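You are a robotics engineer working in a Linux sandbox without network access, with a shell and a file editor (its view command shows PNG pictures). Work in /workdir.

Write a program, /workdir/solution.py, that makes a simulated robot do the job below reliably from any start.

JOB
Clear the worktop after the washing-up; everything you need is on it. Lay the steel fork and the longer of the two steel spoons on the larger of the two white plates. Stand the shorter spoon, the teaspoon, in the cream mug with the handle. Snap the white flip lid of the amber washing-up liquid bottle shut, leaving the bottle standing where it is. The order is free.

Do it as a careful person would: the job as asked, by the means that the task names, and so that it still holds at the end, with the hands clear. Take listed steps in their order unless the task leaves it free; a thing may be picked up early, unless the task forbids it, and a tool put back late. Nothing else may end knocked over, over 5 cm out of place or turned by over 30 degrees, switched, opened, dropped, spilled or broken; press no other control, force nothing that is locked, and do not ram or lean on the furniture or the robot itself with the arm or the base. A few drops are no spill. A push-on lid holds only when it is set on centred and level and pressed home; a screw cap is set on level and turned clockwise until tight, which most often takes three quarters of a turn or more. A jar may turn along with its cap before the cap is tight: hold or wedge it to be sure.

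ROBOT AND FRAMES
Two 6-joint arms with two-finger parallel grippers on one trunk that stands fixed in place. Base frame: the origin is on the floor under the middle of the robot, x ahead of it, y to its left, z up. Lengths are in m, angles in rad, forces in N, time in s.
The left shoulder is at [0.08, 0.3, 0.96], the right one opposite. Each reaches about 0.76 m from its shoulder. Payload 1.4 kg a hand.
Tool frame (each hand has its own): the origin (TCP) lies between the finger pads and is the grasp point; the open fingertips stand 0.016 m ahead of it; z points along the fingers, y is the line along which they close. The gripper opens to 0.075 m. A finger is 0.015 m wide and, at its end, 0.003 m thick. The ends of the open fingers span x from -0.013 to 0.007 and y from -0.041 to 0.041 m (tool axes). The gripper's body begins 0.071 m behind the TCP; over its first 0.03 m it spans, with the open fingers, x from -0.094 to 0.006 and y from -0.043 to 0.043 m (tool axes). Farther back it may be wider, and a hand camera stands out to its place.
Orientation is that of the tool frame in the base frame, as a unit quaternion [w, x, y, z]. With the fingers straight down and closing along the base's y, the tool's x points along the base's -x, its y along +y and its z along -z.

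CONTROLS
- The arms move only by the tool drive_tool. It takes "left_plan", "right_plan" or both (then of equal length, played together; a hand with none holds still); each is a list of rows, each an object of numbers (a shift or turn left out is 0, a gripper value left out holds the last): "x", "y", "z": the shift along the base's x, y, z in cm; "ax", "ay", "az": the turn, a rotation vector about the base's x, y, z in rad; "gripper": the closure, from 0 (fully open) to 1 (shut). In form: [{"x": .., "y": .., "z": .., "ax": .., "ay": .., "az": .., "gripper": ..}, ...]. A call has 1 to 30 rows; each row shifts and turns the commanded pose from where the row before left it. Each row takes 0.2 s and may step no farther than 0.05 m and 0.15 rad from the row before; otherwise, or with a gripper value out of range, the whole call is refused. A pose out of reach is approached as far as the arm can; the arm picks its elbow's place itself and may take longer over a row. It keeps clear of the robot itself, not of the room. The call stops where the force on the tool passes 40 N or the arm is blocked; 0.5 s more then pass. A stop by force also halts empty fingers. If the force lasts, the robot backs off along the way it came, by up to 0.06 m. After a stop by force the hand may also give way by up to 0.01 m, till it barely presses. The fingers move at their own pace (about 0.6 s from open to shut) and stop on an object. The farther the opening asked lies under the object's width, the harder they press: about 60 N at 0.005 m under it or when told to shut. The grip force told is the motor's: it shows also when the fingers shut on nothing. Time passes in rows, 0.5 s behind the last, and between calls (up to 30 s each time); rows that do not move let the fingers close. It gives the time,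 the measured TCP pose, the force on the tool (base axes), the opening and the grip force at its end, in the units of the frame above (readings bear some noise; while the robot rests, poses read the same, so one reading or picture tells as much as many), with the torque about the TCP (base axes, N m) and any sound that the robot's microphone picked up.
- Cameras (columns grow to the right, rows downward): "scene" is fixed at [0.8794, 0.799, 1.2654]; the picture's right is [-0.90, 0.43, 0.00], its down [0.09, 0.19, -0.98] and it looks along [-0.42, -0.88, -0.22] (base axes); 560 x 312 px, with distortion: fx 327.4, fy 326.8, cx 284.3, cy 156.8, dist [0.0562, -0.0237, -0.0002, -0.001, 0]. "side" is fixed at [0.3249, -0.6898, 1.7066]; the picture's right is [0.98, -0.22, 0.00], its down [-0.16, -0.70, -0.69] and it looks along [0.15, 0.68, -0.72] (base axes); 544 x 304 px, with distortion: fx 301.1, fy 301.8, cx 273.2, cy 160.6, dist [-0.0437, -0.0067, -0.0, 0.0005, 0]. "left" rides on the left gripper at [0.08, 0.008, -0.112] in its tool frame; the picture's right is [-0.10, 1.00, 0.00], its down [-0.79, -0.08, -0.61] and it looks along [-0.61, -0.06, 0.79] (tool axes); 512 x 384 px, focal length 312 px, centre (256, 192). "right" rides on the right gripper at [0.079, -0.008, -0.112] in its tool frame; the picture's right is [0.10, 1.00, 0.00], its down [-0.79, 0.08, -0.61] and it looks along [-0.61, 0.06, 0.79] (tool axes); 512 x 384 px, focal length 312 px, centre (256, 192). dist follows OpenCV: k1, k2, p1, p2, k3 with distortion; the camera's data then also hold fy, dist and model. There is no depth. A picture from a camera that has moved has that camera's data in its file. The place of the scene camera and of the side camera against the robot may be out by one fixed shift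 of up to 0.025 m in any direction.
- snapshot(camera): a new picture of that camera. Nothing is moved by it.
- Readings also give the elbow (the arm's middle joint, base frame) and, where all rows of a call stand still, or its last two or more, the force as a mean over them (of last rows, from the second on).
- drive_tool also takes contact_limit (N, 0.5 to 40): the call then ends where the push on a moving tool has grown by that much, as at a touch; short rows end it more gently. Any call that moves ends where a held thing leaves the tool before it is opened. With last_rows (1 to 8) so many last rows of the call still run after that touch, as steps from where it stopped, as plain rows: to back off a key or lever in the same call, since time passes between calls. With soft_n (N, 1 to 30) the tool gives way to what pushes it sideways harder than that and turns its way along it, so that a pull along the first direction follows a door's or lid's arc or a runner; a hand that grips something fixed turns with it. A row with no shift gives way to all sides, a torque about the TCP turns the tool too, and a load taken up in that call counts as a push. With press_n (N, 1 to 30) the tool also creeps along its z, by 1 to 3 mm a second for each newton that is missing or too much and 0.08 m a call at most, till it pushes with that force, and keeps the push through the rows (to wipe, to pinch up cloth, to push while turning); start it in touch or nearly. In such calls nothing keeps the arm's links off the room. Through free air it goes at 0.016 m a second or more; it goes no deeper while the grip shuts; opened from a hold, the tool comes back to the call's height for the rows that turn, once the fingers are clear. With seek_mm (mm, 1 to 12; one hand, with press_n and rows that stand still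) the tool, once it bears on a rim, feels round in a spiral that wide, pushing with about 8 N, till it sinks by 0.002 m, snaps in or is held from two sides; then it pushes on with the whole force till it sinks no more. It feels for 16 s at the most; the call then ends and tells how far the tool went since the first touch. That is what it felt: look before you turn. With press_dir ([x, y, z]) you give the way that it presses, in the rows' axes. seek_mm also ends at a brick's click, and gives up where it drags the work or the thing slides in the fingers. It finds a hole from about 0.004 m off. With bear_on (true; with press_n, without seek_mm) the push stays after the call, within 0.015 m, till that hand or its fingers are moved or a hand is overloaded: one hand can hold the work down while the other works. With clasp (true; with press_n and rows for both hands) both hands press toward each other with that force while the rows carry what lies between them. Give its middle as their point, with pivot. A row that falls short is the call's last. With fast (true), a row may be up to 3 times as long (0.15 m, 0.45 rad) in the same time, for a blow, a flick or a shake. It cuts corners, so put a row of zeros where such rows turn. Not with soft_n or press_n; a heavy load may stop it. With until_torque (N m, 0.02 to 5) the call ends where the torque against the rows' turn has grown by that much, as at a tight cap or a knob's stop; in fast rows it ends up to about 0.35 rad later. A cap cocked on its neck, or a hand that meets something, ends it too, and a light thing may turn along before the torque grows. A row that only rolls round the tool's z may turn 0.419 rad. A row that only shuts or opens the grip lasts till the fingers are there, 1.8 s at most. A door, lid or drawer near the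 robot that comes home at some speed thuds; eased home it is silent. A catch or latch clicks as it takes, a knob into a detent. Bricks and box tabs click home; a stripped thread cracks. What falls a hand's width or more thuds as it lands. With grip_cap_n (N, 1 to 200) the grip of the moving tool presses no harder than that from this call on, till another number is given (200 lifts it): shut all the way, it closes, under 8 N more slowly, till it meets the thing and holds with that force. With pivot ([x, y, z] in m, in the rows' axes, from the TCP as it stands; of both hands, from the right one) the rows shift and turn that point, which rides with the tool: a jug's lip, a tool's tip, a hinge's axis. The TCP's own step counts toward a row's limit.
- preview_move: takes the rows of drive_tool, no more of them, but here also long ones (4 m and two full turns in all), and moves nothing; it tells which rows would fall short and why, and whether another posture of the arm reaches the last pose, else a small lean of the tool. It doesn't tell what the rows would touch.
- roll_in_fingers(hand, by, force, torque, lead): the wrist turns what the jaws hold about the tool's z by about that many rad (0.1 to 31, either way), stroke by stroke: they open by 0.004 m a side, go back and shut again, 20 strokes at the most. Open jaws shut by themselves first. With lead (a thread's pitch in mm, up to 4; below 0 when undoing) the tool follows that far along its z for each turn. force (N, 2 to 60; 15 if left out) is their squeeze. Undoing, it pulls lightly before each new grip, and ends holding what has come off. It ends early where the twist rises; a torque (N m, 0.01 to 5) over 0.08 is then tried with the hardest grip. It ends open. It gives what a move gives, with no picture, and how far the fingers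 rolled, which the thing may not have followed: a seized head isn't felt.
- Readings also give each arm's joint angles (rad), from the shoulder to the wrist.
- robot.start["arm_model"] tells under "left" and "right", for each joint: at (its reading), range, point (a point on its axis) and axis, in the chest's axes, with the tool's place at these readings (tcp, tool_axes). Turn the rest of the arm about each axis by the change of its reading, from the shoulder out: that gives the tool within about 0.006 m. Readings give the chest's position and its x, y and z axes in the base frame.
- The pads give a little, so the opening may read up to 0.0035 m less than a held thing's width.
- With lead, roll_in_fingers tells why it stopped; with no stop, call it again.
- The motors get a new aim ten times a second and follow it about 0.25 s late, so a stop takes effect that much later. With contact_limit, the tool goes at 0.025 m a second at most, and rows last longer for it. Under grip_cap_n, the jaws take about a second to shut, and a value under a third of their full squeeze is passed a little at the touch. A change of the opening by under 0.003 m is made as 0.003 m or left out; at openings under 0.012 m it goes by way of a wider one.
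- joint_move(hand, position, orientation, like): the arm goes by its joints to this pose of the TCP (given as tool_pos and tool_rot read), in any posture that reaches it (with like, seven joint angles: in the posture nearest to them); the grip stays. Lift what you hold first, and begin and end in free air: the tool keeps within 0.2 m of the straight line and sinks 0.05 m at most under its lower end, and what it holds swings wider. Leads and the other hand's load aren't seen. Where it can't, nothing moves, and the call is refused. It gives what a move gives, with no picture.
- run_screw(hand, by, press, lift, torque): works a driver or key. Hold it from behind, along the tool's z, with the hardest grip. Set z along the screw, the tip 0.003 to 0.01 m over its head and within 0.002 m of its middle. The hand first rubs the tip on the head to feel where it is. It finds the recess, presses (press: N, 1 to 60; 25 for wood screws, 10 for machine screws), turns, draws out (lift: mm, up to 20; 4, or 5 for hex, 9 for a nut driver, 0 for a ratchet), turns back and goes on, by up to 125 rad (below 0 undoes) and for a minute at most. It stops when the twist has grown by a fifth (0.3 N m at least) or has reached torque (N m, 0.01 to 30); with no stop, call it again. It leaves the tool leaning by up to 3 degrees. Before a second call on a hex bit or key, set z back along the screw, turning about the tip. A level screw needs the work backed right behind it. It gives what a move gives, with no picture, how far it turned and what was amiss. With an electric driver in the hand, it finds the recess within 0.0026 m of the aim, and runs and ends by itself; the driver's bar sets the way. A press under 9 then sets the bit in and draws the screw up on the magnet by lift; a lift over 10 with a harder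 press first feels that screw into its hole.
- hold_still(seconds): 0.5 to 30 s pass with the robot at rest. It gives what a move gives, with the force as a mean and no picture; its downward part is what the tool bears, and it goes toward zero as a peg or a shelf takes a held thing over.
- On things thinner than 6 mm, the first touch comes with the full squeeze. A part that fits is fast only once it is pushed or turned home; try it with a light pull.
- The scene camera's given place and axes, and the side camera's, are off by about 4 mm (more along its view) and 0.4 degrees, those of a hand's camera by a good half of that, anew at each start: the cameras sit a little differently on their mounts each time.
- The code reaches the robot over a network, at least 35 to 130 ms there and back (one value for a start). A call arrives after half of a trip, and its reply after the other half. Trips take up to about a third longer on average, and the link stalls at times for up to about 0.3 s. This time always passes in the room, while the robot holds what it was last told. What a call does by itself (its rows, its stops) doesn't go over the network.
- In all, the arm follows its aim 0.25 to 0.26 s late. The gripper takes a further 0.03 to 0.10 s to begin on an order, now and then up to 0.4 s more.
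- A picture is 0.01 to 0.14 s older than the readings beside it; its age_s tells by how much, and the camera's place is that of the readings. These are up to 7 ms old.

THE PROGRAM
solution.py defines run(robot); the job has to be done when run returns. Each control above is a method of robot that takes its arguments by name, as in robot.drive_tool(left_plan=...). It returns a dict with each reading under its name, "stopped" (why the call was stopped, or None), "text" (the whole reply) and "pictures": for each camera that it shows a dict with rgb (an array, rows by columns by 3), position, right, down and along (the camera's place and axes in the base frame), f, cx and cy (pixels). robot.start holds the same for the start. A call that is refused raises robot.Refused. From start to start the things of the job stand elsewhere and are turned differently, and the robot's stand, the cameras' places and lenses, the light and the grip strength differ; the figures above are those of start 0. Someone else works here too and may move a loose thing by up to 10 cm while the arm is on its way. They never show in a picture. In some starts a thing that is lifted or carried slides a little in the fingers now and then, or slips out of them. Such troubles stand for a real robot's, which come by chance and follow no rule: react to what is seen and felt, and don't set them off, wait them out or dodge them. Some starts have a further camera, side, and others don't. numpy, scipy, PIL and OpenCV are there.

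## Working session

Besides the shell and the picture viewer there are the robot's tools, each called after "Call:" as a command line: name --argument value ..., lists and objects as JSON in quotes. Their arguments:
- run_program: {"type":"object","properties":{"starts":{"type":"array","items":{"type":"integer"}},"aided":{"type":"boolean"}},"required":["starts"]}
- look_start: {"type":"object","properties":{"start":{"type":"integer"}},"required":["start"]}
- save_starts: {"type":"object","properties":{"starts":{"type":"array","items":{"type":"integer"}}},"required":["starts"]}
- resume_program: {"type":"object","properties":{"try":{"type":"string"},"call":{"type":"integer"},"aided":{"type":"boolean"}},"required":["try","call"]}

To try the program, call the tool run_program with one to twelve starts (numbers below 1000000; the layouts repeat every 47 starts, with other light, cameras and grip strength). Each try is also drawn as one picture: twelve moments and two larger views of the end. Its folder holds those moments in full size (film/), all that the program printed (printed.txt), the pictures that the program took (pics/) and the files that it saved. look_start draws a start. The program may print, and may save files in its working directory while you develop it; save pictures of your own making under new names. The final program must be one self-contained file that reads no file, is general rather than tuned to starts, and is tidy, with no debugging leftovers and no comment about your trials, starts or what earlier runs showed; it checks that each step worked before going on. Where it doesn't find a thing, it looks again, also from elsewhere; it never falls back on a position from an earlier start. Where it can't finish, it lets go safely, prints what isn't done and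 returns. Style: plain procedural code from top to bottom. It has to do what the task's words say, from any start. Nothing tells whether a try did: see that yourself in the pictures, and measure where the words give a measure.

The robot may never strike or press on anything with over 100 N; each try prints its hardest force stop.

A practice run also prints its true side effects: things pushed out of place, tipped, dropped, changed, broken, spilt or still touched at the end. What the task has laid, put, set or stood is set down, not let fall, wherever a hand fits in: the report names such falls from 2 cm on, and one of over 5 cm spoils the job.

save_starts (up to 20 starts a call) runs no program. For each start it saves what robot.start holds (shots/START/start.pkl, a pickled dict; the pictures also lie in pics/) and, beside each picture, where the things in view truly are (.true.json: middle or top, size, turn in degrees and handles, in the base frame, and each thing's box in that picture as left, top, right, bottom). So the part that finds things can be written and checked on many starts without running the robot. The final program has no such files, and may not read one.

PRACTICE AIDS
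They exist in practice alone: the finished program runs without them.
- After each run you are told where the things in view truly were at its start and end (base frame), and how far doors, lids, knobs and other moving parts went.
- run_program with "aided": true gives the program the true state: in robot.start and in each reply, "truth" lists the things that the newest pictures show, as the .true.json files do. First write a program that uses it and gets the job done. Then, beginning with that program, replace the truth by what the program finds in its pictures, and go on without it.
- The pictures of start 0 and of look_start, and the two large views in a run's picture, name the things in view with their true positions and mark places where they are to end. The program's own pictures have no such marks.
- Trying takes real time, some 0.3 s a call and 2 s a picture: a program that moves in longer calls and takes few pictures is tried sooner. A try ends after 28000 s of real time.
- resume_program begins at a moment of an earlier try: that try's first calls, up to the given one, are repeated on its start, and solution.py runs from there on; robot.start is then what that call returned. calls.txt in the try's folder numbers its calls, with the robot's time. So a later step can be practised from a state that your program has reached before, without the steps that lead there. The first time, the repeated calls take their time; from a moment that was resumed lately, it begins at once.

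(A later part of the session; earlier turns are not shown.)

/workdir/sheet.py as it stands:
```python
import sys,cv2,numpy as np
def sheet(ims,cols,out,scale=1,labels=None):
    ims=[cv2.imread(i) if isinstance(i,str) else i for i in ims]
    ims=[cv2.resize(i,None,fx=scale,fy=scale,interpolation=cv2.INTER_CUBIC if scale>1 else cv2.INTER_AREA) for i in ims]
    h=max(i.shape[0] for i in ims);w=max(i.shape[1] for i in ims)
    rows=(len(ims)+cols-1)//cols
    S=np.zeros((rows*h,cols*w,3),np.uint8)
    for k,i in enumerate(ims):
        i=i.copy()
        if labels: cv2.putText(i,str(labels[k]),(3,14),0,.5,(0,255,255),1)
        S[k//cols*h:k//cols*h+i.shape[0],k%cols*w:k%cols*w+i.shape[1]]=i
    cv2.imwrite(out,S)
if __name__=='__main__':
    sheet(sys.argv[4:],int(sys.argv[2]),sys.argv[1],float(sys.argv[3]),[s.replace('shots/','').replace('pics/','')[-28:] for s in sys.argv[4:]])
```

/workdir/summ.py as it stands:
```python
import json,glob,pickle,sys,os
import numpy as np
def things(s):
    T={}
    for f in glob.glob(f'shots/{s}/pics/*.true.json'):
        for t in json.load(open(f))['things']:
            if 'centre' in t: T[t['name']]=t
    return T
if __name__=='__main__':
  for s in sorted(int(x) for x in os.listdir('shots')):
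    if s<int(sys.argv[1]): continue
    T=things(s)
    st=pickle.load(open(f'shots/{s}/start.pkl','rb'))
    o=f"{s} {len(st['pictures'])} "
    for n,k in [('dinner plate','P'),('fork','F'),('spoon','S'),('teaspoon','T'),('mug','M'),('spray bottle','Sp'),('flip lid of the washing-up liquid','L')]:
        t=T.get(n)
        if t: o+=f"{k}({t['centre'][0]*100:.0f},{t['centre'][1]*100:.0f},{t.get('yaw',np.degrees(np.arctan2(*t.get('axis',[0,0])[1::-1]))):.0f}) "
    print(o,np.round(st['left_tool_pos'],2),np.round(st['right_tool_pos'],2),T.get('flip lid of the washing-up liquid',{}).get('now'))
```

```bash
cd /workdir
cat > kin.py <<'E'
import numpy as np
from scipy.spatial.transform import Rotation as Rot
def rodr(a,t):
    K=np.array([[0,-a[2],a[1]],[a[2],0,-a[0]],[-a[1],a[0],0]])
    return np.eye(3)+np.sin(t)*K+(1-np.cos(t))*K@K
J=[0,1,3,4,5,6]
def load(start,hand):
    m=start['arm_model'][hand]; c=np.array(start['chest position'])
    ax=np.array(m['axis'])[J]; ax/=np.linalg.norm(ax,axis=1)[:,None]
    return dict(at=np.array(m['at'])[J],lo=np.array(m['range'])[J,0],hi=np.array(m['range'])[J,1],pt=np.array(m['point'])[J]+c,ax=ax,tcp=np.array(m['tcp'])+c,R=Rot.from_matrix(np.array(m['tool_axes']).T).as_matrix())
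def fk(m,q,full=False):
    R=np.eye(3);t=np.zeros(3);P=[];A=[]
    for i in range(6):
        P.append(R@m['pt'][i]+t);A.append(R@m['ax'][i])
        Ri=rodr(m['ax'][i],q[i]-m['at'][i])
        t=t+R@(m['pt'][i]-Ri@m['pt'][i]);R=R@Ri
    if full: return R@m['tcp']+t,R@m['R'],np.array(P),np.array(A)
    return R@m['tcp']+t,R@m['R']
def ik(m,p,R,q=None,margin=0.03,it=60):
    q=np.array(m['at'] if q is None else q,float)
    for _ in range(it):
        p0,R0,P,A=fk(m,q,True)
        e=np.r_[p-p0,0.2*Rot.from_matrix(R@R0.T).as_rotvec()]
        if np.linalg.norm(e)<1e-4: break
        Jm=np.vstack([np.cross(A,p0-P).T,0.2*A.T])
        d=np.linalg.solve(Jm.T@Jm+1e-4*np.eye(6),Jm.T@e)
        d*=min(1,0.4/np.abs(d).max())
        q=np.clip(q+d,m['lo']+margin,m['hi']-margin)
    return q,np.linalg.norm(e)
DOWN=np.diag([-1.,1,-1])
def ori(head,tilt,roll=0,side=0):
    return Rot.from_euler('z',head,degrees=True).as_matrix()@Rot.from_euler('y',-tilt,degrees=True).as_matrix()@Rot.from_euler('x',side,degrees=True).as_matrix()@DOWN@Rot.from_euler('z',roll,degrees=True).as_matrix()
E
python3 -c "
from kin import *
import pickle
s=pickle.load(open('shots/0/start.pkl','rb'))
m=load(s,'left')
for k in [2,7,9,10,25]:
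    s2=pickle.load(open(f'shots/{k}/start.pkl','rb'))
    p,R=fk(m,np.array(s2['left_joint angles'])[J]);print(p.round(4),s2['left_tool_pos'],Rot.from_matrix(R).as_quat(scalar_first=True).round(3),s2['left_tool_rot'])
for tilt in [0,10,20,30,45,60,90]:
    print('tilt',tilt,end=': ')
    for z in [.905,1.0,1.05,1.1,1.15,1.2,1.3]:
        xs=[x for x in np.arange(.2,.9,.02) if ik(m,np.array([x,.3,z]),ori(0,tilt))[1]<1e-3]
        print(z,(round(xs[0],2).item(),round(xs[-1],2).item()) if xs else None,end=' ')
    print()
"
```

```text
[0.303  0.3018 1.0321] [0.3032, 0.3019, 1.0321] [-0.007  0.001  1.     0.003] [-0.007, 0.001, 1.0, 0.003]
[0.2676 0.466  0.8855] [0.2675, 0.4662, 0.8855] [ 0.    -0.001  1.     0.006] [0.0, -0.001, 1.0, 0.006]
[0.2412 0.4898 1.0327] [0.2411, 0.4901, 1.0325] [-0.002 -0.004  1.     0.005] [-0.002, -0.004, 1.0, 0.004]
[0.2907 0.5671 0.8876] [0.2909, 0.5672, 0.8877] [ 0.003  0.002  1.    -0.   ] [0.003, 0.004, 1.0, 0.0]
[0.203  0.5229 1.0332] [0.203, 0.5229, 1.033] [-0.002 -0.001  1.     0.006] [-0.001, -0.001, 1.0, 0.006]
tilt 0: 0.905 (0.2, 0.5) 1.0 (0.2, 0.4) 1.05 None 1.1 None 1.15 None 1.2 None 1.3 None 
tilt 10: 0.905 (0.2, 0.54) 1.0 (0.2, 0.48) 1.05 (0.24, 0.4) 1.1 None 1.15 None 1.2 None 1.3 None 
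tilt 20: 0.905 (0.2, 0.6) 1.0 (0.2, 0.54) 1.05 (0.2, 0.5) 1.1 (0.28, 0.4) 1.15 None 1.2 None 1.3 None 
tilt 30: 0.905 (0.2, 0.64) 1.0 (0.2, 0.6) 1.05 (0.2, 0.56) 1.1 (0.2, 0.5) 1.15 (0.3, 0.4) 1.2 None 1.3 None 
tilt 45: 0.905 (0.2, 0.7) 1.0 (0.2, 0.66) 1.05 (0.2, 0.64) 1.1 (0.2, 0.6) 1.15 (0.2, 0.54) 1.2 (0.24, 0.48) 1.3 None 
tilt 60: 0.905 (0.24, 0.76) 1.0 (0.2, 0.74) 1.05 (0.2, 0.72) 1.1 (0.2, 0.68) 1.15 (0.2, 0.64) 1.2 (0.2, 0.58) 1.3 (0.32, 0.38) 
tilt 90: 0.905 (0.54, 0.82) 1.0 (0.36, 0.82) 1.05 (0.28, 0.82) 1.1 (0.26, 0.8) 1.15 (0.2, 0.78) 1.2 (0.2, 0.74) 1.3 (0.2, 0.66) 
```

```bash
cd /workdir; cat > exp1.py <<'E'
import pickle,time
def run(robot):
    LOG=[]
    def rec(tag,r,cams=()):
        d={k:v for k,v in r.items() if k!='pictures'}
        d['pictures']={c:dict(r['pictures'][c]) for c in cams if c in r['pictures']}
        LOG.append((tag,d))
    st=robot.start
    cmd={h:[np.array(st[h+'_tool_pos']),Rot.from_quat(st[h+'_tool_rot'],scalar_first=True).as_matrix()] for h in('left','right')}
    def go(h,p,R,g=None):
        d=np.array(p)-cmd[h][0]; w=Rot.from_matrix(R@cmd[h][1].T).as_rotvec()
        n=int(max(np.linalg.norm(d)/.03,np.linalg.norm(w)/.12))+1
        row=dict(zip(['x','y','z','ax','ay','az'],map(float,np.r_[d*100,w]/n)))
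        if g is not None: row['gripper']=g
        t=time.time()
        r=robot.drive_tool(**{h+'_plan':[row]*n})
        cmd[h]=[np.array(p),R]
        Rm=Rot.from_quat(r[h+'_tool_rot'],scalar_first=True).as_matrix()
        print(h,p,r[h+'_tool_pos'],np.degrees(Rot.from_matrix(Rm@R.T).as_rotvec()).round(1),r[h+'_contact_force'],r['stopped'],list(r['pictures']),r['time_s'],round(time.time()-t,2))
        return r
    r=go('left',[.28,.3,1.02],ori(0,0)); print(r['text']); print(type(r['pictures']),type(r['pictures'].get('left')))
    rec('a',r,['left'])
    r=go('right',[.28,-.3,1.02],ori(0,0)); rec('a',r,['right'])
    r=go('left',[.3,.3,1.1],ori(0,22)); rec('b',r,['left'])
    r=go('left',[.3,.3,1.1],ori(0,22),1); rec('b',r,['left'])
    r=go('left',[.28,.18,1.1],ori(-30,22)); rec('b',r,['left'])
    r=go('left',[.33,.16,1.15],ori(-30,35)); rec('b',r,['left'])
    r=go('left',[.42,.3,1.0],ori(0,15),0); rec('b',r,['left'])
    r=go('left',[.49,.33,.98],ori(0,20),0); rec('b',r,['left','scene','side'])
    r=go('left',[.3,.3,1.1],ori(0,22))
    r=go('right',[.3,-.3,1.1],ori(0,22),1); rec('b',r,['right'])
    r=go('right',[.28,-.18,1.1],ori(30,22)); rec('b',r,['right'])
    r=go('right',[.5,-.1,1.15],ori(26,50),0); rec('b',r,['right'])
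    r=go('right',[.6,-.04,1.15],ori(26,75),0); rec('b',r,['right'])
    r=go('right',[.69,0.0,1.17],ori(26,90),1); rec('b',r,['right','scene','side'])
    print(r['text'])
    pickle.dump(LOG,open('log.pkl','wb'))
E
cat kin.py exp1.py > solution.py
```

```text
(no output)
```

Call:
run_program --starts '[0]' --aided true

```text
start 0: the program ran to its end; ended at 22 s after 14 calls; force stops 0; side effects: none; picture: runs/003_start0/film.png
truly, at the start (base frame, m): fork middle [0.525, 0.301, 0.911], turned -90.0 degrees; dinner plate middle [0.5, 0.067, 0.912], turned -90.0 degrees; spoon middle [0.49, 0.33, 0.909], turned -90.0 degrees; teaspoon middle [0.449, -0.167, 0.907], turned -21.0 degrees; mug top [0.502, -0.396, 0.907], turned -96.0 degrees; flip lid of the washing-up liquid middle [0.694, 0.012, 1.113], turned to 70.0 degrees (shut 0.0, open 150.0); mug middle [0.5, -0.414, 0.947], turned -96.0 degrees; spray bottle middle [0.5, 0.503, 1.035], turned -90.0 degrees; top drawer unit drawer middle [0.675, 0.29, 0.777], slid to 0.0 (shut 0.0, open 0.665); middle cupboard drawer middle [0.675, -0.27, 0.777], slid to 0.0 (shut 0.0, open 0.665); spray bottle trigger middle [0.5, 0.539, 1.125], turned to -0.0 degrees (shut 0.0, open 20.0); side plate middle [0.71, 0.455, 0.91], turned -90.0 degrees; sponge middle [0.71, 0.14, 0.916]; second drawer unit drawer middle [0.675, 0.29, 0.633], slid to 0.0 (shut 0.0, open 0.665)
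truly, at the end (base frame, m): fork middle [0.525, 0.301, 0.911], turned -90.0 degrees; dinner plate middle [0.5, 0.067, 0.912], turned -90.0 degrees; spoon middle [0.49, 0.33, 0.909], turned -90.0 degrees; teaspoon middle [0.449, -0.167, 0.907], turned -21.0 degrees; mug top [0.502, -0.396, 0.907], turned -96.0 degrees; flip lid of the washing-up liquid middle [0.694, 0.012, 1.113], turned to 70.0 degrees (shut 0.0, open 150.0); washing-up liquid cap middle [0.703, 0.001, 1.091], turned 39.0 degrees; washing-up liquid middle [0.703, 0.001, 0.997], turned 39.0 degrees; measuring beaker middle [0.85, 0.035, 0.953], turned -90.0 degrees; sponge middle [0.71, 0.14, 0.916]; spray bottle middle [0.5, 0.503, 1.035], turned -90.0 degrees; spray bottle trigger middle [0.5, 0.539, 1.125], turned to -0.0 degrees (shut 0.0, open 20.0); funnel middle [0.88, 0.15, 0.962], turned -60.0 degrees; floor wash bottle middle [0.98, 0.05, 0.999], turned -115.0 degrees; fresh-water tank middle [0.84, -0.307, 0.906], turned 126.0 degrees; bamboo lid middle [1.065, 0.15, 1.001], turned -90.0 degrees
truly, parts that move: flip lid of the washing-up liquid turns from 0 (shut) to 150 (open) degrees: 70 at the start, 70 to 70 on the way, 70 at the end; top drawer unit drawer slides from 0 (shut) to 665 (open) mm: 0 at the start, 0 to 0 on the way, 0 at the end; middle cupboard drawer slides from 0 (shut) to 665 (open) mm: 0 at the start, 0 to 0 on the way, 0 at the end; spray bottle trigger turns from 0 (shut) to 20 (open) degrees: -0 at the start, -0 to -0 on the way, -0 at the end; second drawer unit drawer slides from 0 (shut) to 665 (open) mm: 0 at the start, 0 to 0 on the way, 0 at the end
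_force: [0.4, -0.2, -0.8]
right_ft_torque: [-0.04, 0.01, 0.0]
right_width: 0.075
right_grasp_force: 0.0
right_joint angles: [0.005, 0.14, 0.0, 2.065, 0.935, 1.564, -0.005]
right_elbow: [0.117, -0.2999, 1.2208]
left joints allow a turn about the tool's z of: [2.094, -2.094]
chest position: [-0.0, -0.0, 0.9601]
chest axes: [[1.0, 0.0, 0.0], [0.0, 1.0, 0.0], [0.0, 0.0, 1.0]]
<class 'dict'> <class 'NoneType'>
right [0.28, -0.3, 1.02] [0.2784, -0.299, 1.0183] [0.3 0.6 0.1] [-0.2, -0.2, -2.3] None [] 3.1 1.39
left [0.3, 0.3, 1.1] [0.2976, 0.302, 1.097] [0.1 1.1 0. ] [2.1, -1.5, 0.1] None [] 4.6 1.23
left [0.3, 0.3, 1.1] [0.2978, 0.3015, 1.0979] [ 0.1  0.8 -0.1] [1.0, 0.5, -1.2] None [] 5.8 1.02
left [0.28, 0.18, 1.1] [0.2763, 0.1808, 1.0978] [ 0.2  0.4 -0.1] [-1.1, 2.0, -2.7] None [] 7.4 1.58
left [0.33, 0.16, 1.15] [0.3268, 0.1624, 1.1463] [0.2 0.5 0. ] [-3.3, 1.3, -5.5] None [] 8.7 1.11
left [0.42, 0.3, 1.0] [0.4154, 0.2992, 1.0005] [-0.3  0.5 -0.6] [-5.5, -0.4, -1.7] None [] 10.8 1.86
left [0.49, 0.33, 0.98] [0.4852, 0.3282, 0.9824] [0.2 0.3 0.3] [-9.3, -1.6, -2.4] None [] 12.0 1.26
left [0.3, 0.3, 1.1] [0.2999, 0.2986, 1.0958] [-0.3  0.4 -0.1] [-1.9, 0.8, -4.2] None [] 14.2 1.84
right [0.3, -0.3, 1.1] [0.2999, -0.2995, 1.0973] [0.1 1.  0.1] [-1.2, -0.6, -4.0] None [] 15.6 1.21
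right [0.28, -0.18, 1.1] [0.2773, -0.1823, 1.0961] [-0.3  0.8 -0.3] [-0.7, -0.3, -2.3] None [] 17.2 1.42
right [0.5, -0.1, 1.15] [0.4998, -0.0997, 1.1506] [-0.4 -0.1  0.1] [-7.0, -2.3, -7.3] None [] 19.4 2.03
right [0.6, -0.04, 1.15] [0.5971, -0.0426, 1.1557] [ 0.1 -0.6  0.1] [6.5, 2.6, 3.7] None [] 20.7 1.21
right [0.69, 0.0, 1.17] [0.6892, -0.0008, 1.1704] [-0.2 -0.1 -0.3] [-13.8, -6.0, -5.4] None [] 22.1 1.27
time_s: 22.1
left_tool_pos: [0.3, 0.2985, 1.0962]
left_tool_rot: [0.187, 0.0, 0.982, -0.003]
left_contact_force: [-0.2, 1.8, -2.4]
left_ft_torque: [-0.02, -0.03, -0.08]
left_width: 0.075
left_grasp_force: 0.2
left_joint angles: [0.002, -0.194, 0.0, 1.524, 1.435, 1.564, 0.002]
left_elbow: [0.0289, 0.3, 1.2189]
right_tool_pos: [0.6892, -0.0008, 1.1704]
right_tool_rot: [0.69, -0.159, 0.689, 0.156]
right_contact_force: [-13.8, -6.0, -5.4]
right_ft_torque: [0.02, -0.04, -0.02]
right_width: 0.0
right_grasp_force: 45.6
right_joint angles: [0.443, 0.841, 0.0, 0.653, 0.077, 1.564, -0.003]
right_elbow: [0.2559, -0.207, 1.136]
right joints allow a turn about the tool's z of: [1.92, -1.92]
chest position: [-0.0, -0.0, 0.9601]
chest axes: [[1.0, 0.0, 0.0], [0.0, 1.0, 0.0], [0.0, 0.0, 1.0]]
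```

```bash
cd /workdir
python3 - <<'E'
s=open('exp1.py').read()
s=s.replace("""        d['pictures']={c:dict(r['pictures'][c]) for c in cams if c in r['pictures']}
        LOG.append((tag,d))""","""        for c in cams: LOG.append((c,robot.snapshot(camera=c)))""").replace("print(r['text'])","pass")
open('exp1.py','w').write(s)
E
cat kin.py exp1.py > solution.py; ls runs/003_start0 runs/003_start0/*/ | head -40; cat runs/003_start0/calls.txt | cut -c1-200 | head -5
```

```text
runs/003_start0:
calls.txt
film
film.png
log.pkl
pics
printed.txt
solution.py

runs/003_start0/film/:
00_0s.png
01_0s.png
02_6s.png
03_6s.png
04_6s.png
05_11s.png
06_11s.png
07_17s.png
08_17s.png
09_17s.png
10_22s.png
11_22s.png

runs/003_start0/pics/:
000_left.json
000_left.png
000_right.json
000_right.png
000_scene.json
000_scene.png
000_side.json
000_side.png
1 1.6 s drive_tool
2 3.1 s drive_tool
3 4.6 s drive_tool
4 5.8 s drive_tool
5 7.4 s drive_tool
```

Call:
run_program --starts '[0]' --aided true

```text
start 0: the program ran to its end; ended at 24 s after 31 calls; force stops 0; side effects: none; picture: runs/004_start0/film.png
truly, at the start (base frame, m): fork middle [0.525, 0.301, 0.911], turned -90.0 degrees; dinner plate middle [0.5, 0.067, 0.912], turned -90.0 degrees; spoon middle [0.49, 0.33, 0.909], turned -90.0 degrees; teaspoon middle [0.449, -0.167, 0.907], turned -21.0 degrees; mug top [0.502, -0.396, 0.907], turned -96.0 degrees; flip lid of the washing-up liquid middle [0.694, 0.012, 1.113], turned to 70.0 degrees (shut 0.0, open 150.0); mug middle [0.5, -0.414, 0.947], turned -96.0 degrees; spray bottle middle [0.5, 0.503, 1.035], turned -90.0 degrees; top drawer unit drawer middle [0.675, 0.29, 0.777], slid to 0.0 (shut 0.0, open 0.665); middle cupboard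 drawer middle [0.675, -0.27, 0.777], slid to 0.0 (shut 0.0, open 0.665); spray bottle trigger middle [0.5, 0.539, 1.125], turned to -0.0 degrees (shut 0.0, open 20.0); side plate middle [0.71, 0.455, 0.91], turned -90.0 degrees; sponge middle [0.71, 0.14, 0.916]; second drawer unit drawer middle [0.675, 0.29, 0.633], slid to 0.0 (shut 0.0, open 0.665)
truly, at the end (base frame, m): fork middle [0.525, 0.301, 0.911], turned -90.0 degrees; dinner plate middle [0.5, 0.067, 0.912], turned -90.0 degrees; spoon middle [0.49, 0.33, 0.909], turned -90.0 degrees; teaspoon middle [0.449, -0.167, 0.907], turned -21.0 degrees; mug top [0.502, -0.396, 0.907], turned -96.0 degrees; flip lid of the washing-up liquid middle [0.694, 0.012, 1.113], turned to 70.0 degrees (shut 0.0, open 150.0); washing-up liquid cap middle [0.703, 0.001, 1.091], turned 39.0 degrees; washing-up liquid middle [0.703, 0.001, 0.997], turned 39.0 degrees; measuring beaker middle [0.85, 0.035, 0.953], turned -90.0 degrees; sponge middle [0.71, 0.14, 0.916]; spray bottle middle [0.5, 0.503, 1.035], turned -90.0 degrees; spray bottle trigger middle [0.5, 0.539, 1.125], turned to -0.0 degrees (shut 0.0, open 20.0); funnel middle [0.88, 0.15, 0.962], turned -60.0 degrees; floor wash bottle middle [0.98, 0.05, 0.999], turned -115.0 degrees; bamboo lid middle [1.065, 0.15, 1.001], turned -90.0 degrees; fresh-water tank middle [0.84, -0.307, 0.906], turned 126.0 degrees
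truly, parts that move: flip lid of the washing-up liquid turns from 0 (shut) to 150 (open) degrees: 70 at the start, 70 to 70 on the way, 70 at the end; top drawer unit drawer slides from 0 (shut) to 665 (open) mm: 0 at the start, 0 to 0 on the way, 0 at the end; middle cupboard drawer slides from 0 (shut) to 665 (open) mm: 0 at the start, 0 to 0 on the way, 0 at the end; spray bottle trigger turns from 0 (shut) to 20 (open) degrees: -0 at the start, -0 to -0 on the way, -0 at the end; second drawer unit drawer slides from 0 (shut) to 665 (open) mm: 0 at the start, 0 to 0 on the way, 0 at the end
left [0.28, 0.3, 1.02] [0.2801, 0.3026, 1.0165] [0.3 0.7 0.1] [-1.1, 0.2, -2.7] None [] 1.6 1.46
<class 'dict'> <class 'NoneType'>
right [0.28, -0.3, 1.02] [0.2785, -0.2991, 1.0182] [0.3 0.8 0.1] [-1.8, 0.6, -2.2] None [] 3.2 1.24
left [0.3, 0.3, 1.1] [0.2976, 0.3019, 1.0967] [0.1 1.  0.1] [-0.3, -0.7, -1.8] None [] 4.7 1.06
left [0.3, 0.3, 1.1] [0.2974, 0.3016, 1.0976] [0.1 0.9 0. ] [-0.6, 0.7, -2.9] None [] 6.0 0.89
left [0.28, 0.18, 1.1] [0.2767, 0.1823, 1.0981] [0.3 0.6 0.3] [0.2, 2.3, -2.2] None [] 7.6 1.16
left [0.33, 0.16, 1.15] [0.3262, 0.1626, 1.1456] [0.  0.6 0.3] [-4.6, 0.1, -6.0] None [] 8.9 0.98
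left [0.42, 0.3, 1.0] [0.4151, 0.2988, 1.0012] [-0.2  0.2 -0.6] [-7.1, -1.4, -4.3] None [] 11.1 1.7
left [0.49, 0.33, 0.98] [0.4859, 0.3283, 0.9826] [0.1 0.5 0.2] [-3.1, -1.3, -1.3] None [] 12.4 0.94
left [0.3, 0.3, 1.1] [0.3004, 0.2989, 1.0957] [-0.4  0.7 -0.2] [-1.1, 1.5, -4.9] None [] 14.8 1.68
right [0.3, -0.3, 1.1] [0.2979, -0.2998, 1.0973] [0.  1.1 0. ] [0.3, 0.5, -1.2] None [] 16.1 1.07
right [0.28, -0.18, 1.1] [0.2779, -0.1828, 1.0971] [-0.2  0.7 -0.4] [-2.0, -3.0, -2.9] None [] 17.8 1.32
right [0.5, -0.1, 1.15] [0.4981, -0.1001, 1.1503] [-0.6  0.2  0.1] [-7.1, -3.2, -7.3] None [] 20.1 1.69
right [0.6, -0.04, 1.15] [0.5964, -0.0426, 1.1549] [-0.1 -0.4  0.1] [-4.8, -2.3, -1.9] None [] 21.5 1.16
right [0.69, 0.0, 1.17] [0.6889, -0.0006, 1.1719] [ 0.1 -0.2 -0.3] [-7.9, -3.3, -3.3] None [] 23.5 1.46
```

```bash
cd /workdir; ls runs/004_start0/pics | grep png | tr '\n' ' '; python3 sheet.py v/a.png 4 1 $(ls runs/004_start0/pics/*{left,right}.png | grep -v 000_)
```

```text
000_left.png 000_right.png 000_scene.png 000_side.png 002_left.png 004_right.png 006_left.png 009_left.png 011_left.png 013_left.png 016_left.png 018_left.png 019_scene.png 020_side.png 023_right.png 026_right.png 028_right.png 030_right.png 033_right.png 034_scene.png 035_side.png 
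```

View /workdir/v/a.png

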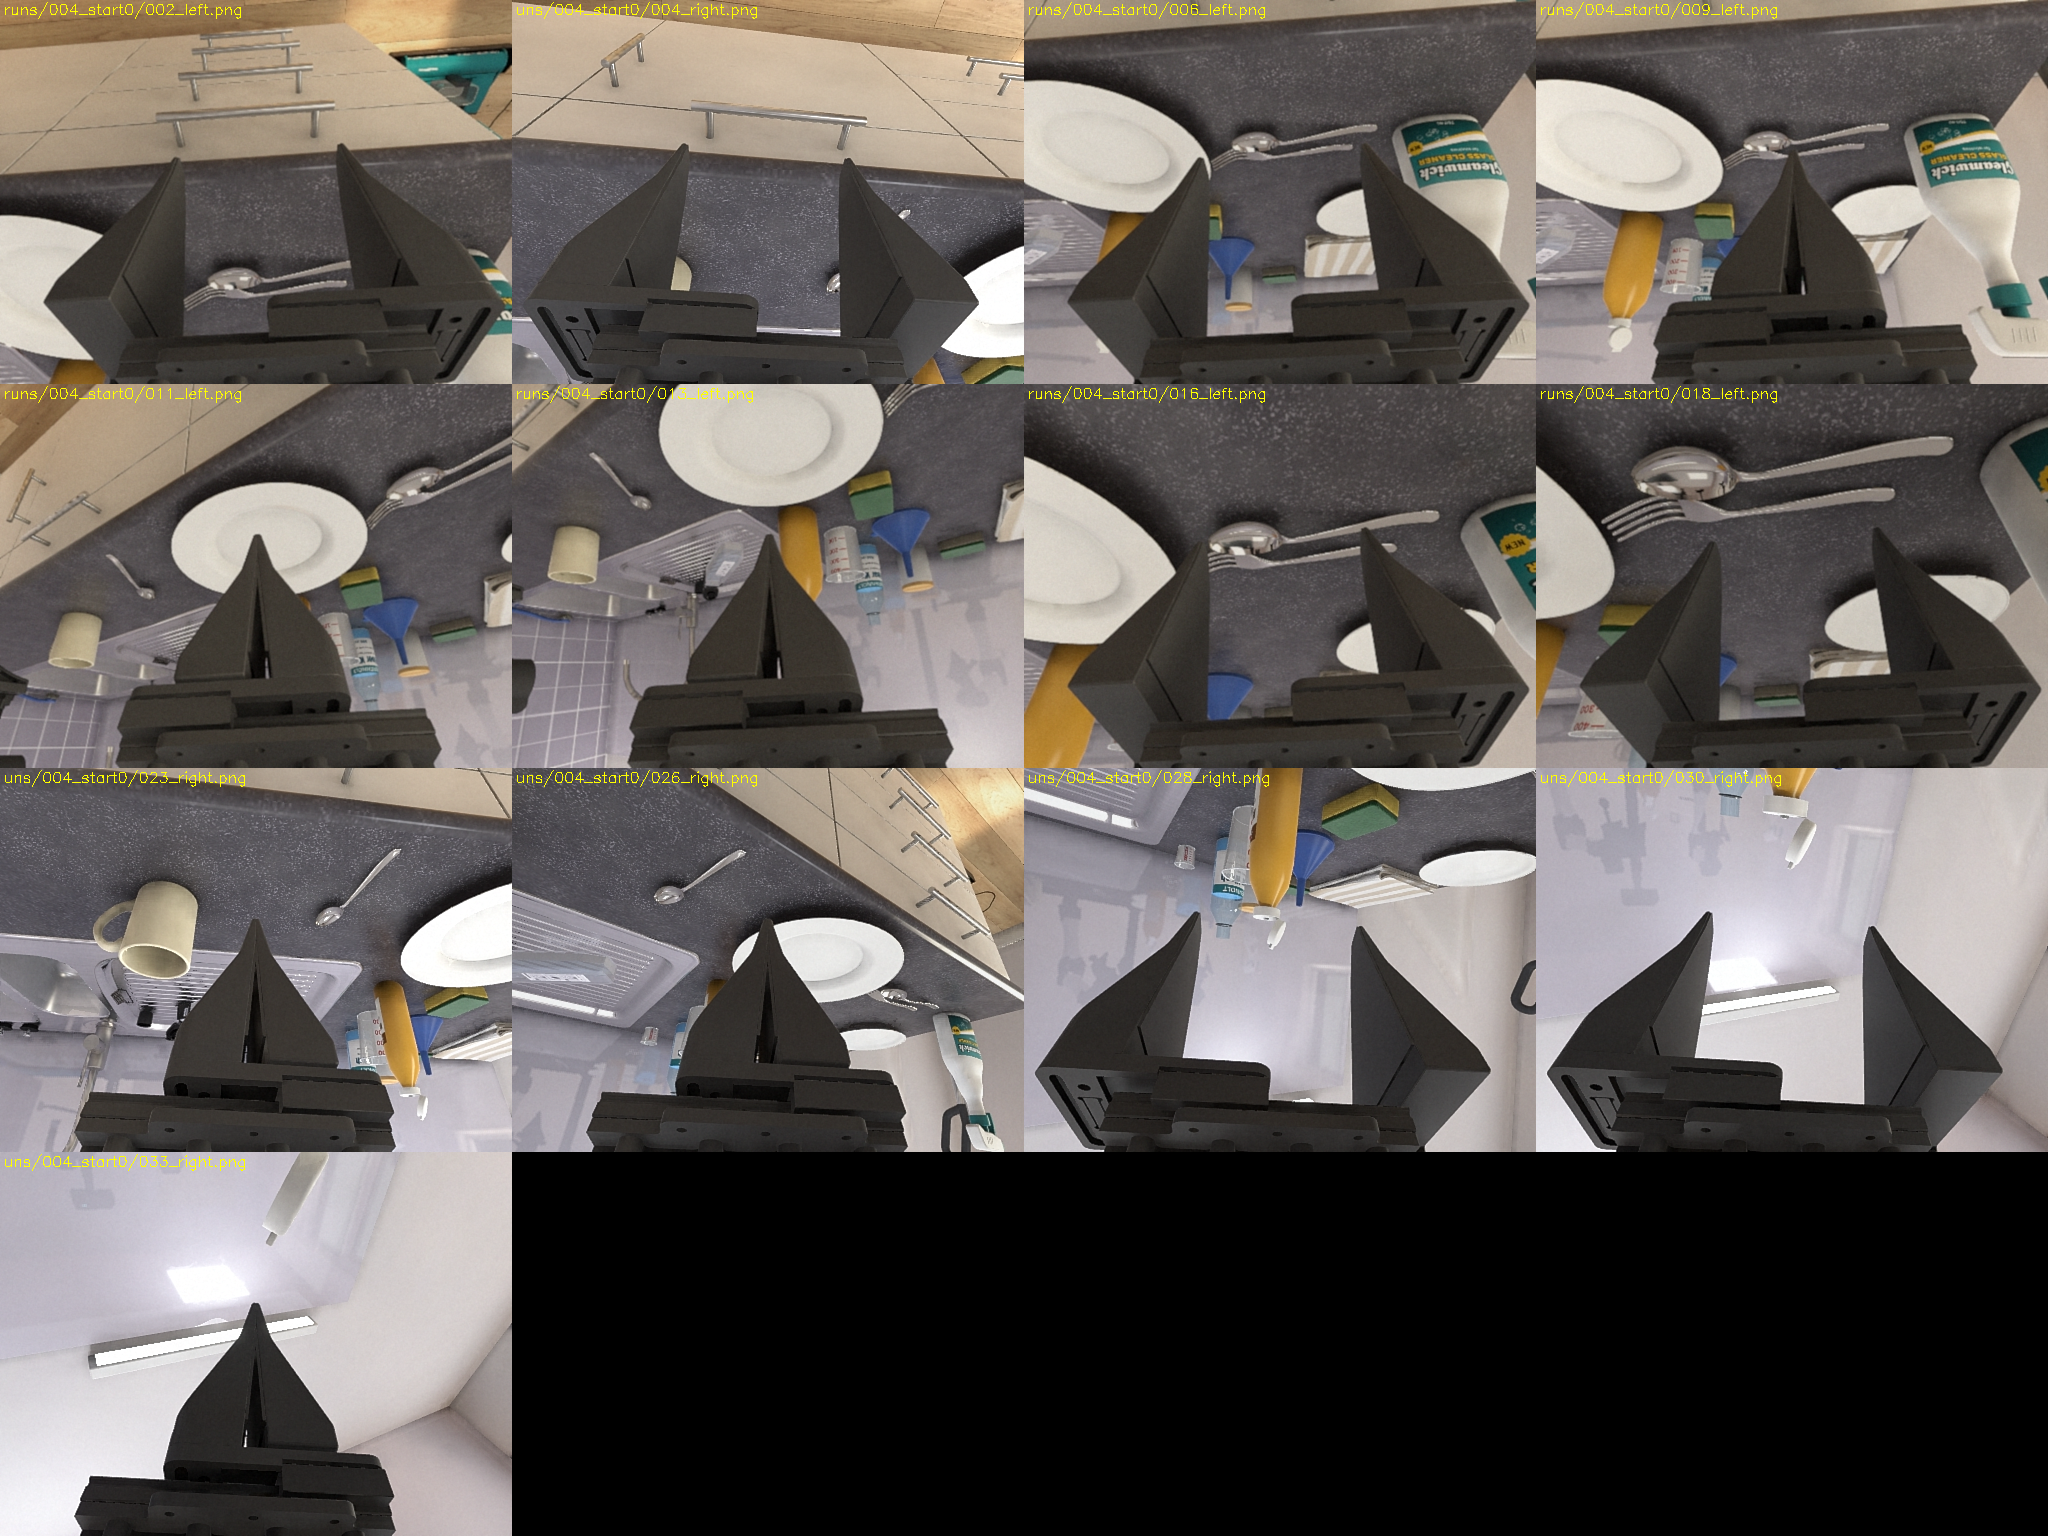

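```bash
cd /workdir; cat > ov.py <<'E'
import pickle,sys,cv2,numpy as np
from sheet import sheet
def proj(p,X):
    d=np.asarray(X)-p['position']; z=d@p['along']
    return np.stack([p['cx']+p['f']*(d@p['right'])/z,p['cy']+p['f']*(d@p['down'])/z],-1)
L=pickle.load(open(sys.argv[1]+'/log.pkl','rb'))
ims=[]
for c,r in L:
    if c not in('left','right'): continue
    p=r['pictures'][c]; im=p['rgb'][...,::-1].copy()
    for t in r['truth']:
        if 'centre' in t and 'size' in t:
            u=proj(p,t['centre']); cv2.circle(im,tuple(u.astype(int)),2,(0,0,255),-1)
            if 'box' in t: cv2.rectangle(im,t['box'][:2],t['box'][2:],(0,255,0))
            if t['name']=='dinner plate':
                a=np.linspace(0,6.3,100);X=np.array(t['centre'])+np.c_[.135*np.cos(a),.135*np.sin(a),a*0+.012]
                cv2.polylines(im,[proj(p,X).astype(np.int32)],0,(0,0,255))
    ims.append(im)
sheet([ims[i] for i in (3,4,6,8,9,10)],3,'v/a.png')
E
python3 ov.py runs/004_start0
```

```text
(no output)
```

View /workdir/v/a.png

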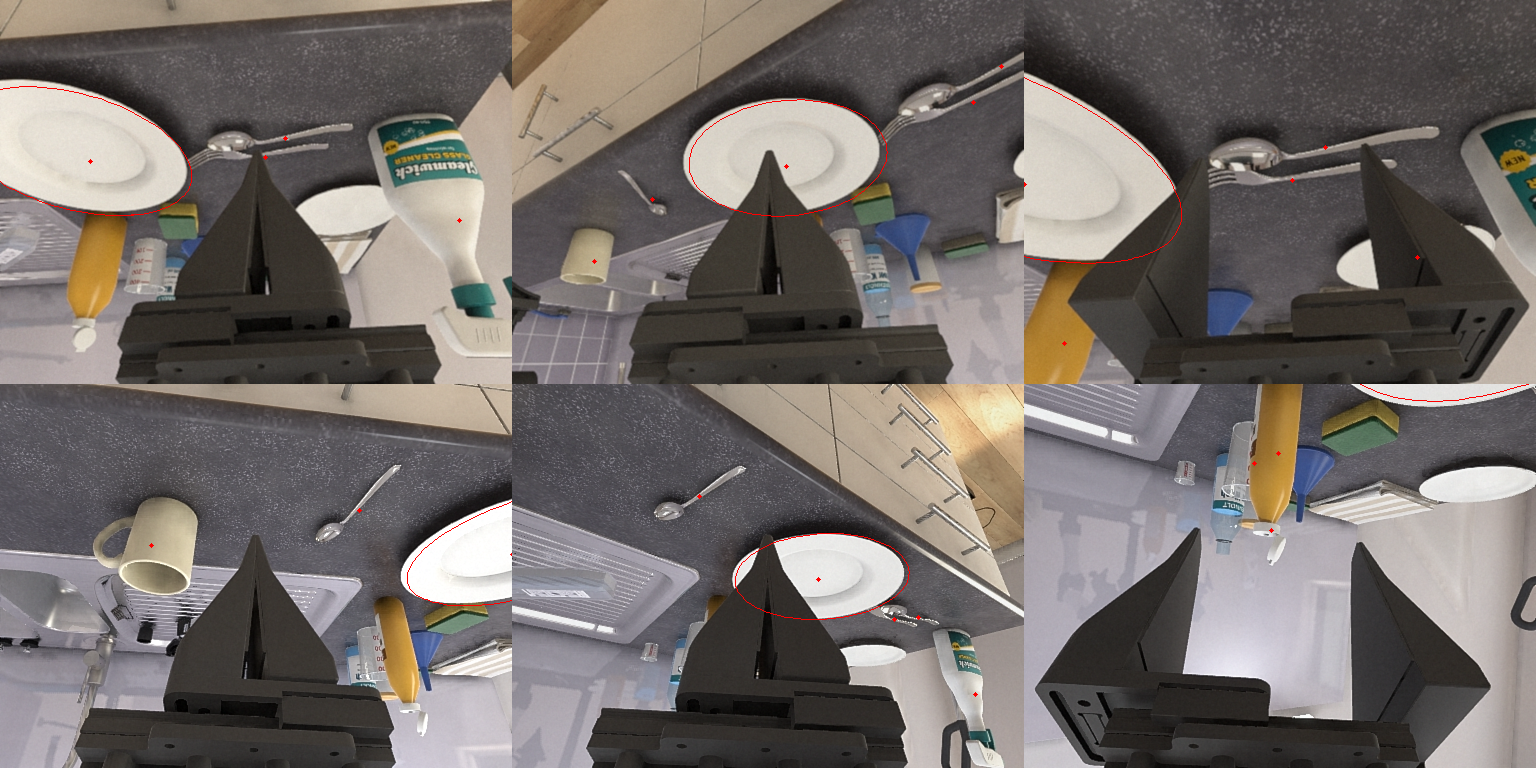

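```bash
cd /workdir; cat > ov2.py <<'E'
import pickle,sys,cv2,numpy as np
from sheet import sheet
from summ import things
def proj(p,X):
    d=np.asarray(X)-p['position']; z=d@p['along']
    return np.stack([p['cx']+p['f']*(d@p['right'])/z,p['cy']+p['f']*(d@p['down'])/z],-1)
ims=[];lab=[]
for s in range(1,13):
    st=pickle.load(open(f'shots/{s}/start.pkl','rb'));T=things(s)
    for c in('left','right'):
        p=st['pictures'][c]; im=p['rgb'][...,::-1].copy()
        for n,t in T.items():
            if 'drawer' in n:
                h=np.array(t['handles'][0]); u=proj(p,[h+[0,-.1,0],h,h+[0,.1,0]]).astype(np.int32)
                cv2.polylines(im,[u],0,(0,0,255))
        ims.append(im[:230]);lab.append(f"{s} {c} {p['f']}")
sheet(ims,4,'v/a.png',.85,lab)
E
python3 ov2.py; ls runs/004_start0/pics | head -14 | tr '\n' ' '
```

```text
000_left.json 000_left.png 000_right.json 000_right.png 000_scene.json 000_scene.png 000_side.json 000_side.png 002_left.json 002_left.png 004_right.json 004_right.png 006_left.json 006_left.png 
```

View /workdir/v/a.png

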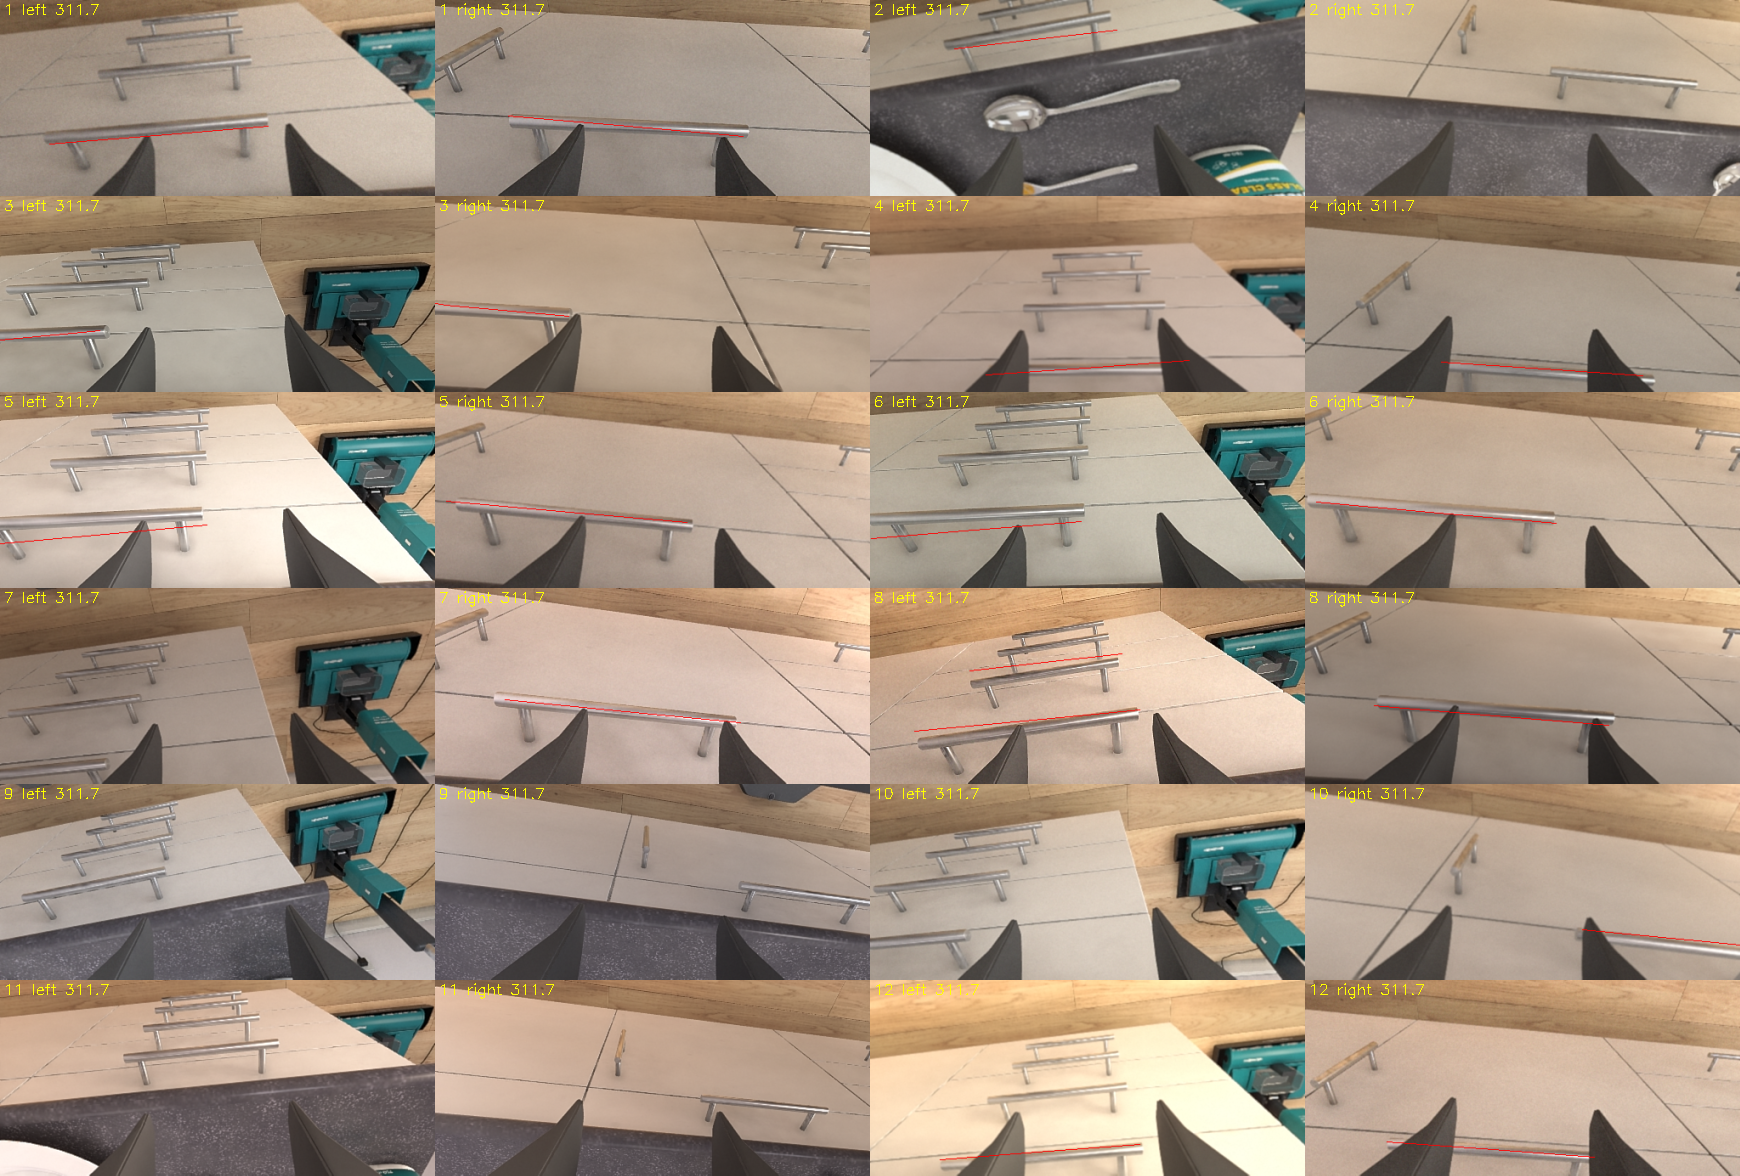

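```bash
cd /workdir
python3 - <<'E'
import pickle,numpy as np,cv2
from scipy.spatial.transform import Rotation as Rot
for c in('left','right'):
    A=[]
    for s in range(37):
        st=pickle.load(open(f'/workdir/shots/{s}/start.pkl','rb'));p=st['pictures'][c]
        R=Rot.from_quat(st[c+'_tool_rot'],scalar_first=True).as_matrix()
        C=R.T@np.c_[p['right'],p['down'],p['along']]
        A.append(np.r_[R.T@(p['position']-st[c+'_tool_pos'])*1000,np.degrees(Rot.from_matrix(C).as_rotvec())])
    print(c,np.mean(A,0).round(2),np.std(A,0).round(2))
E
cat > exp2.py <<'E'
import pickle,time
def run(robot):
    LOG=[]
    st=robot.start
    cmd={h:[np.array(st[h+'_tool_pos']),Rot.from_quat(st[h+'_tool_rot'],scalar_first=True).as_matrix()] for h in('left','right')}
    def go(h,p,R,g=None):
        d=np.array(p)-cmd[h][0]; w=Rot.from_matrix(R@cmd[h][1].T).as_rotvec()
        n=int(max(np.linalg.norm(d)/.03,np.linalg.norm(w)/.12))+1
        row=dict(zip(['x','y','z','ax','ay','az'],map(float,np.r_[d*100,w]/n)))
        if g is not None: row['gripper']=g
        r=robot.drive_tool(**{h+'_plan':[row]*n+[{}]})
        cmd[h]=[np.array(p),R]
        if r['stopped']: print(r['stopped'])
    for h,s in(('left',1),('right',-1)):
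        go(h,[.26,.3*s,1.02],ori(0,0),1)
        for x,y,z,hd,t,ro,sd in [(.3,.3,1.1,0,22,0,0),(.3,.38,1.1,15,22,0,0),(.3,.3,1.1,0,22,0,0),(.3,.22,1.1,-10,22,0,0),(.3,.14,1.1,-25,22,0,0),(.36,.14,1.08,-25,22,0,0),(.36,.14,1.08,0,22,0,0),
            (.42,.12,1.04,-25,20,0,0),(.42,.12,1.0,-25,10,0,0),(.42,.12,1.0,-25,10,45,0),(.42,.12,1.0,-25,10,90,0),(.42,.12,1.0,-25,10,45,0),(.42,.12,1.0,-25,10,0,0),(.42,.12,1.0,-25,10,-45,0),(.42,.12,1.0,-25,10,-90,0),(.48,.12,1.0,-25,15,-90,0),(.48,.12,1.0,-25,20,-45,0),(.48,.12,1.0,-25,20,0,0),
            (.48,.12,1.05,-25,35,0,0),(.36,.14,1.15,-25,35,0,0),(.3,.22,1.1,-10,22,0,0),(.3,.3,1.1,0,22,0,0)]:
            go(h,[x,y*s,z],ori(hd*s,t,ro*s,sd*s))
            LOG.append((h,robot.snapshot(camera=h)))
    pickle.dump(LOG,open('log.pkl','wb'))
E
cat kin.py exp2.py > solution.py
```

```text
left [  79.59    7.8  -110.9   -28.42  -31.38   91.77] [0.4  0.2  0.32 0.08 0.07 0.06]
right [  79.49   -7.74 -110.87  -30.54  -27.72   81.08] [0.27 0.26 0.2  0.07 0.08 0.07]
```

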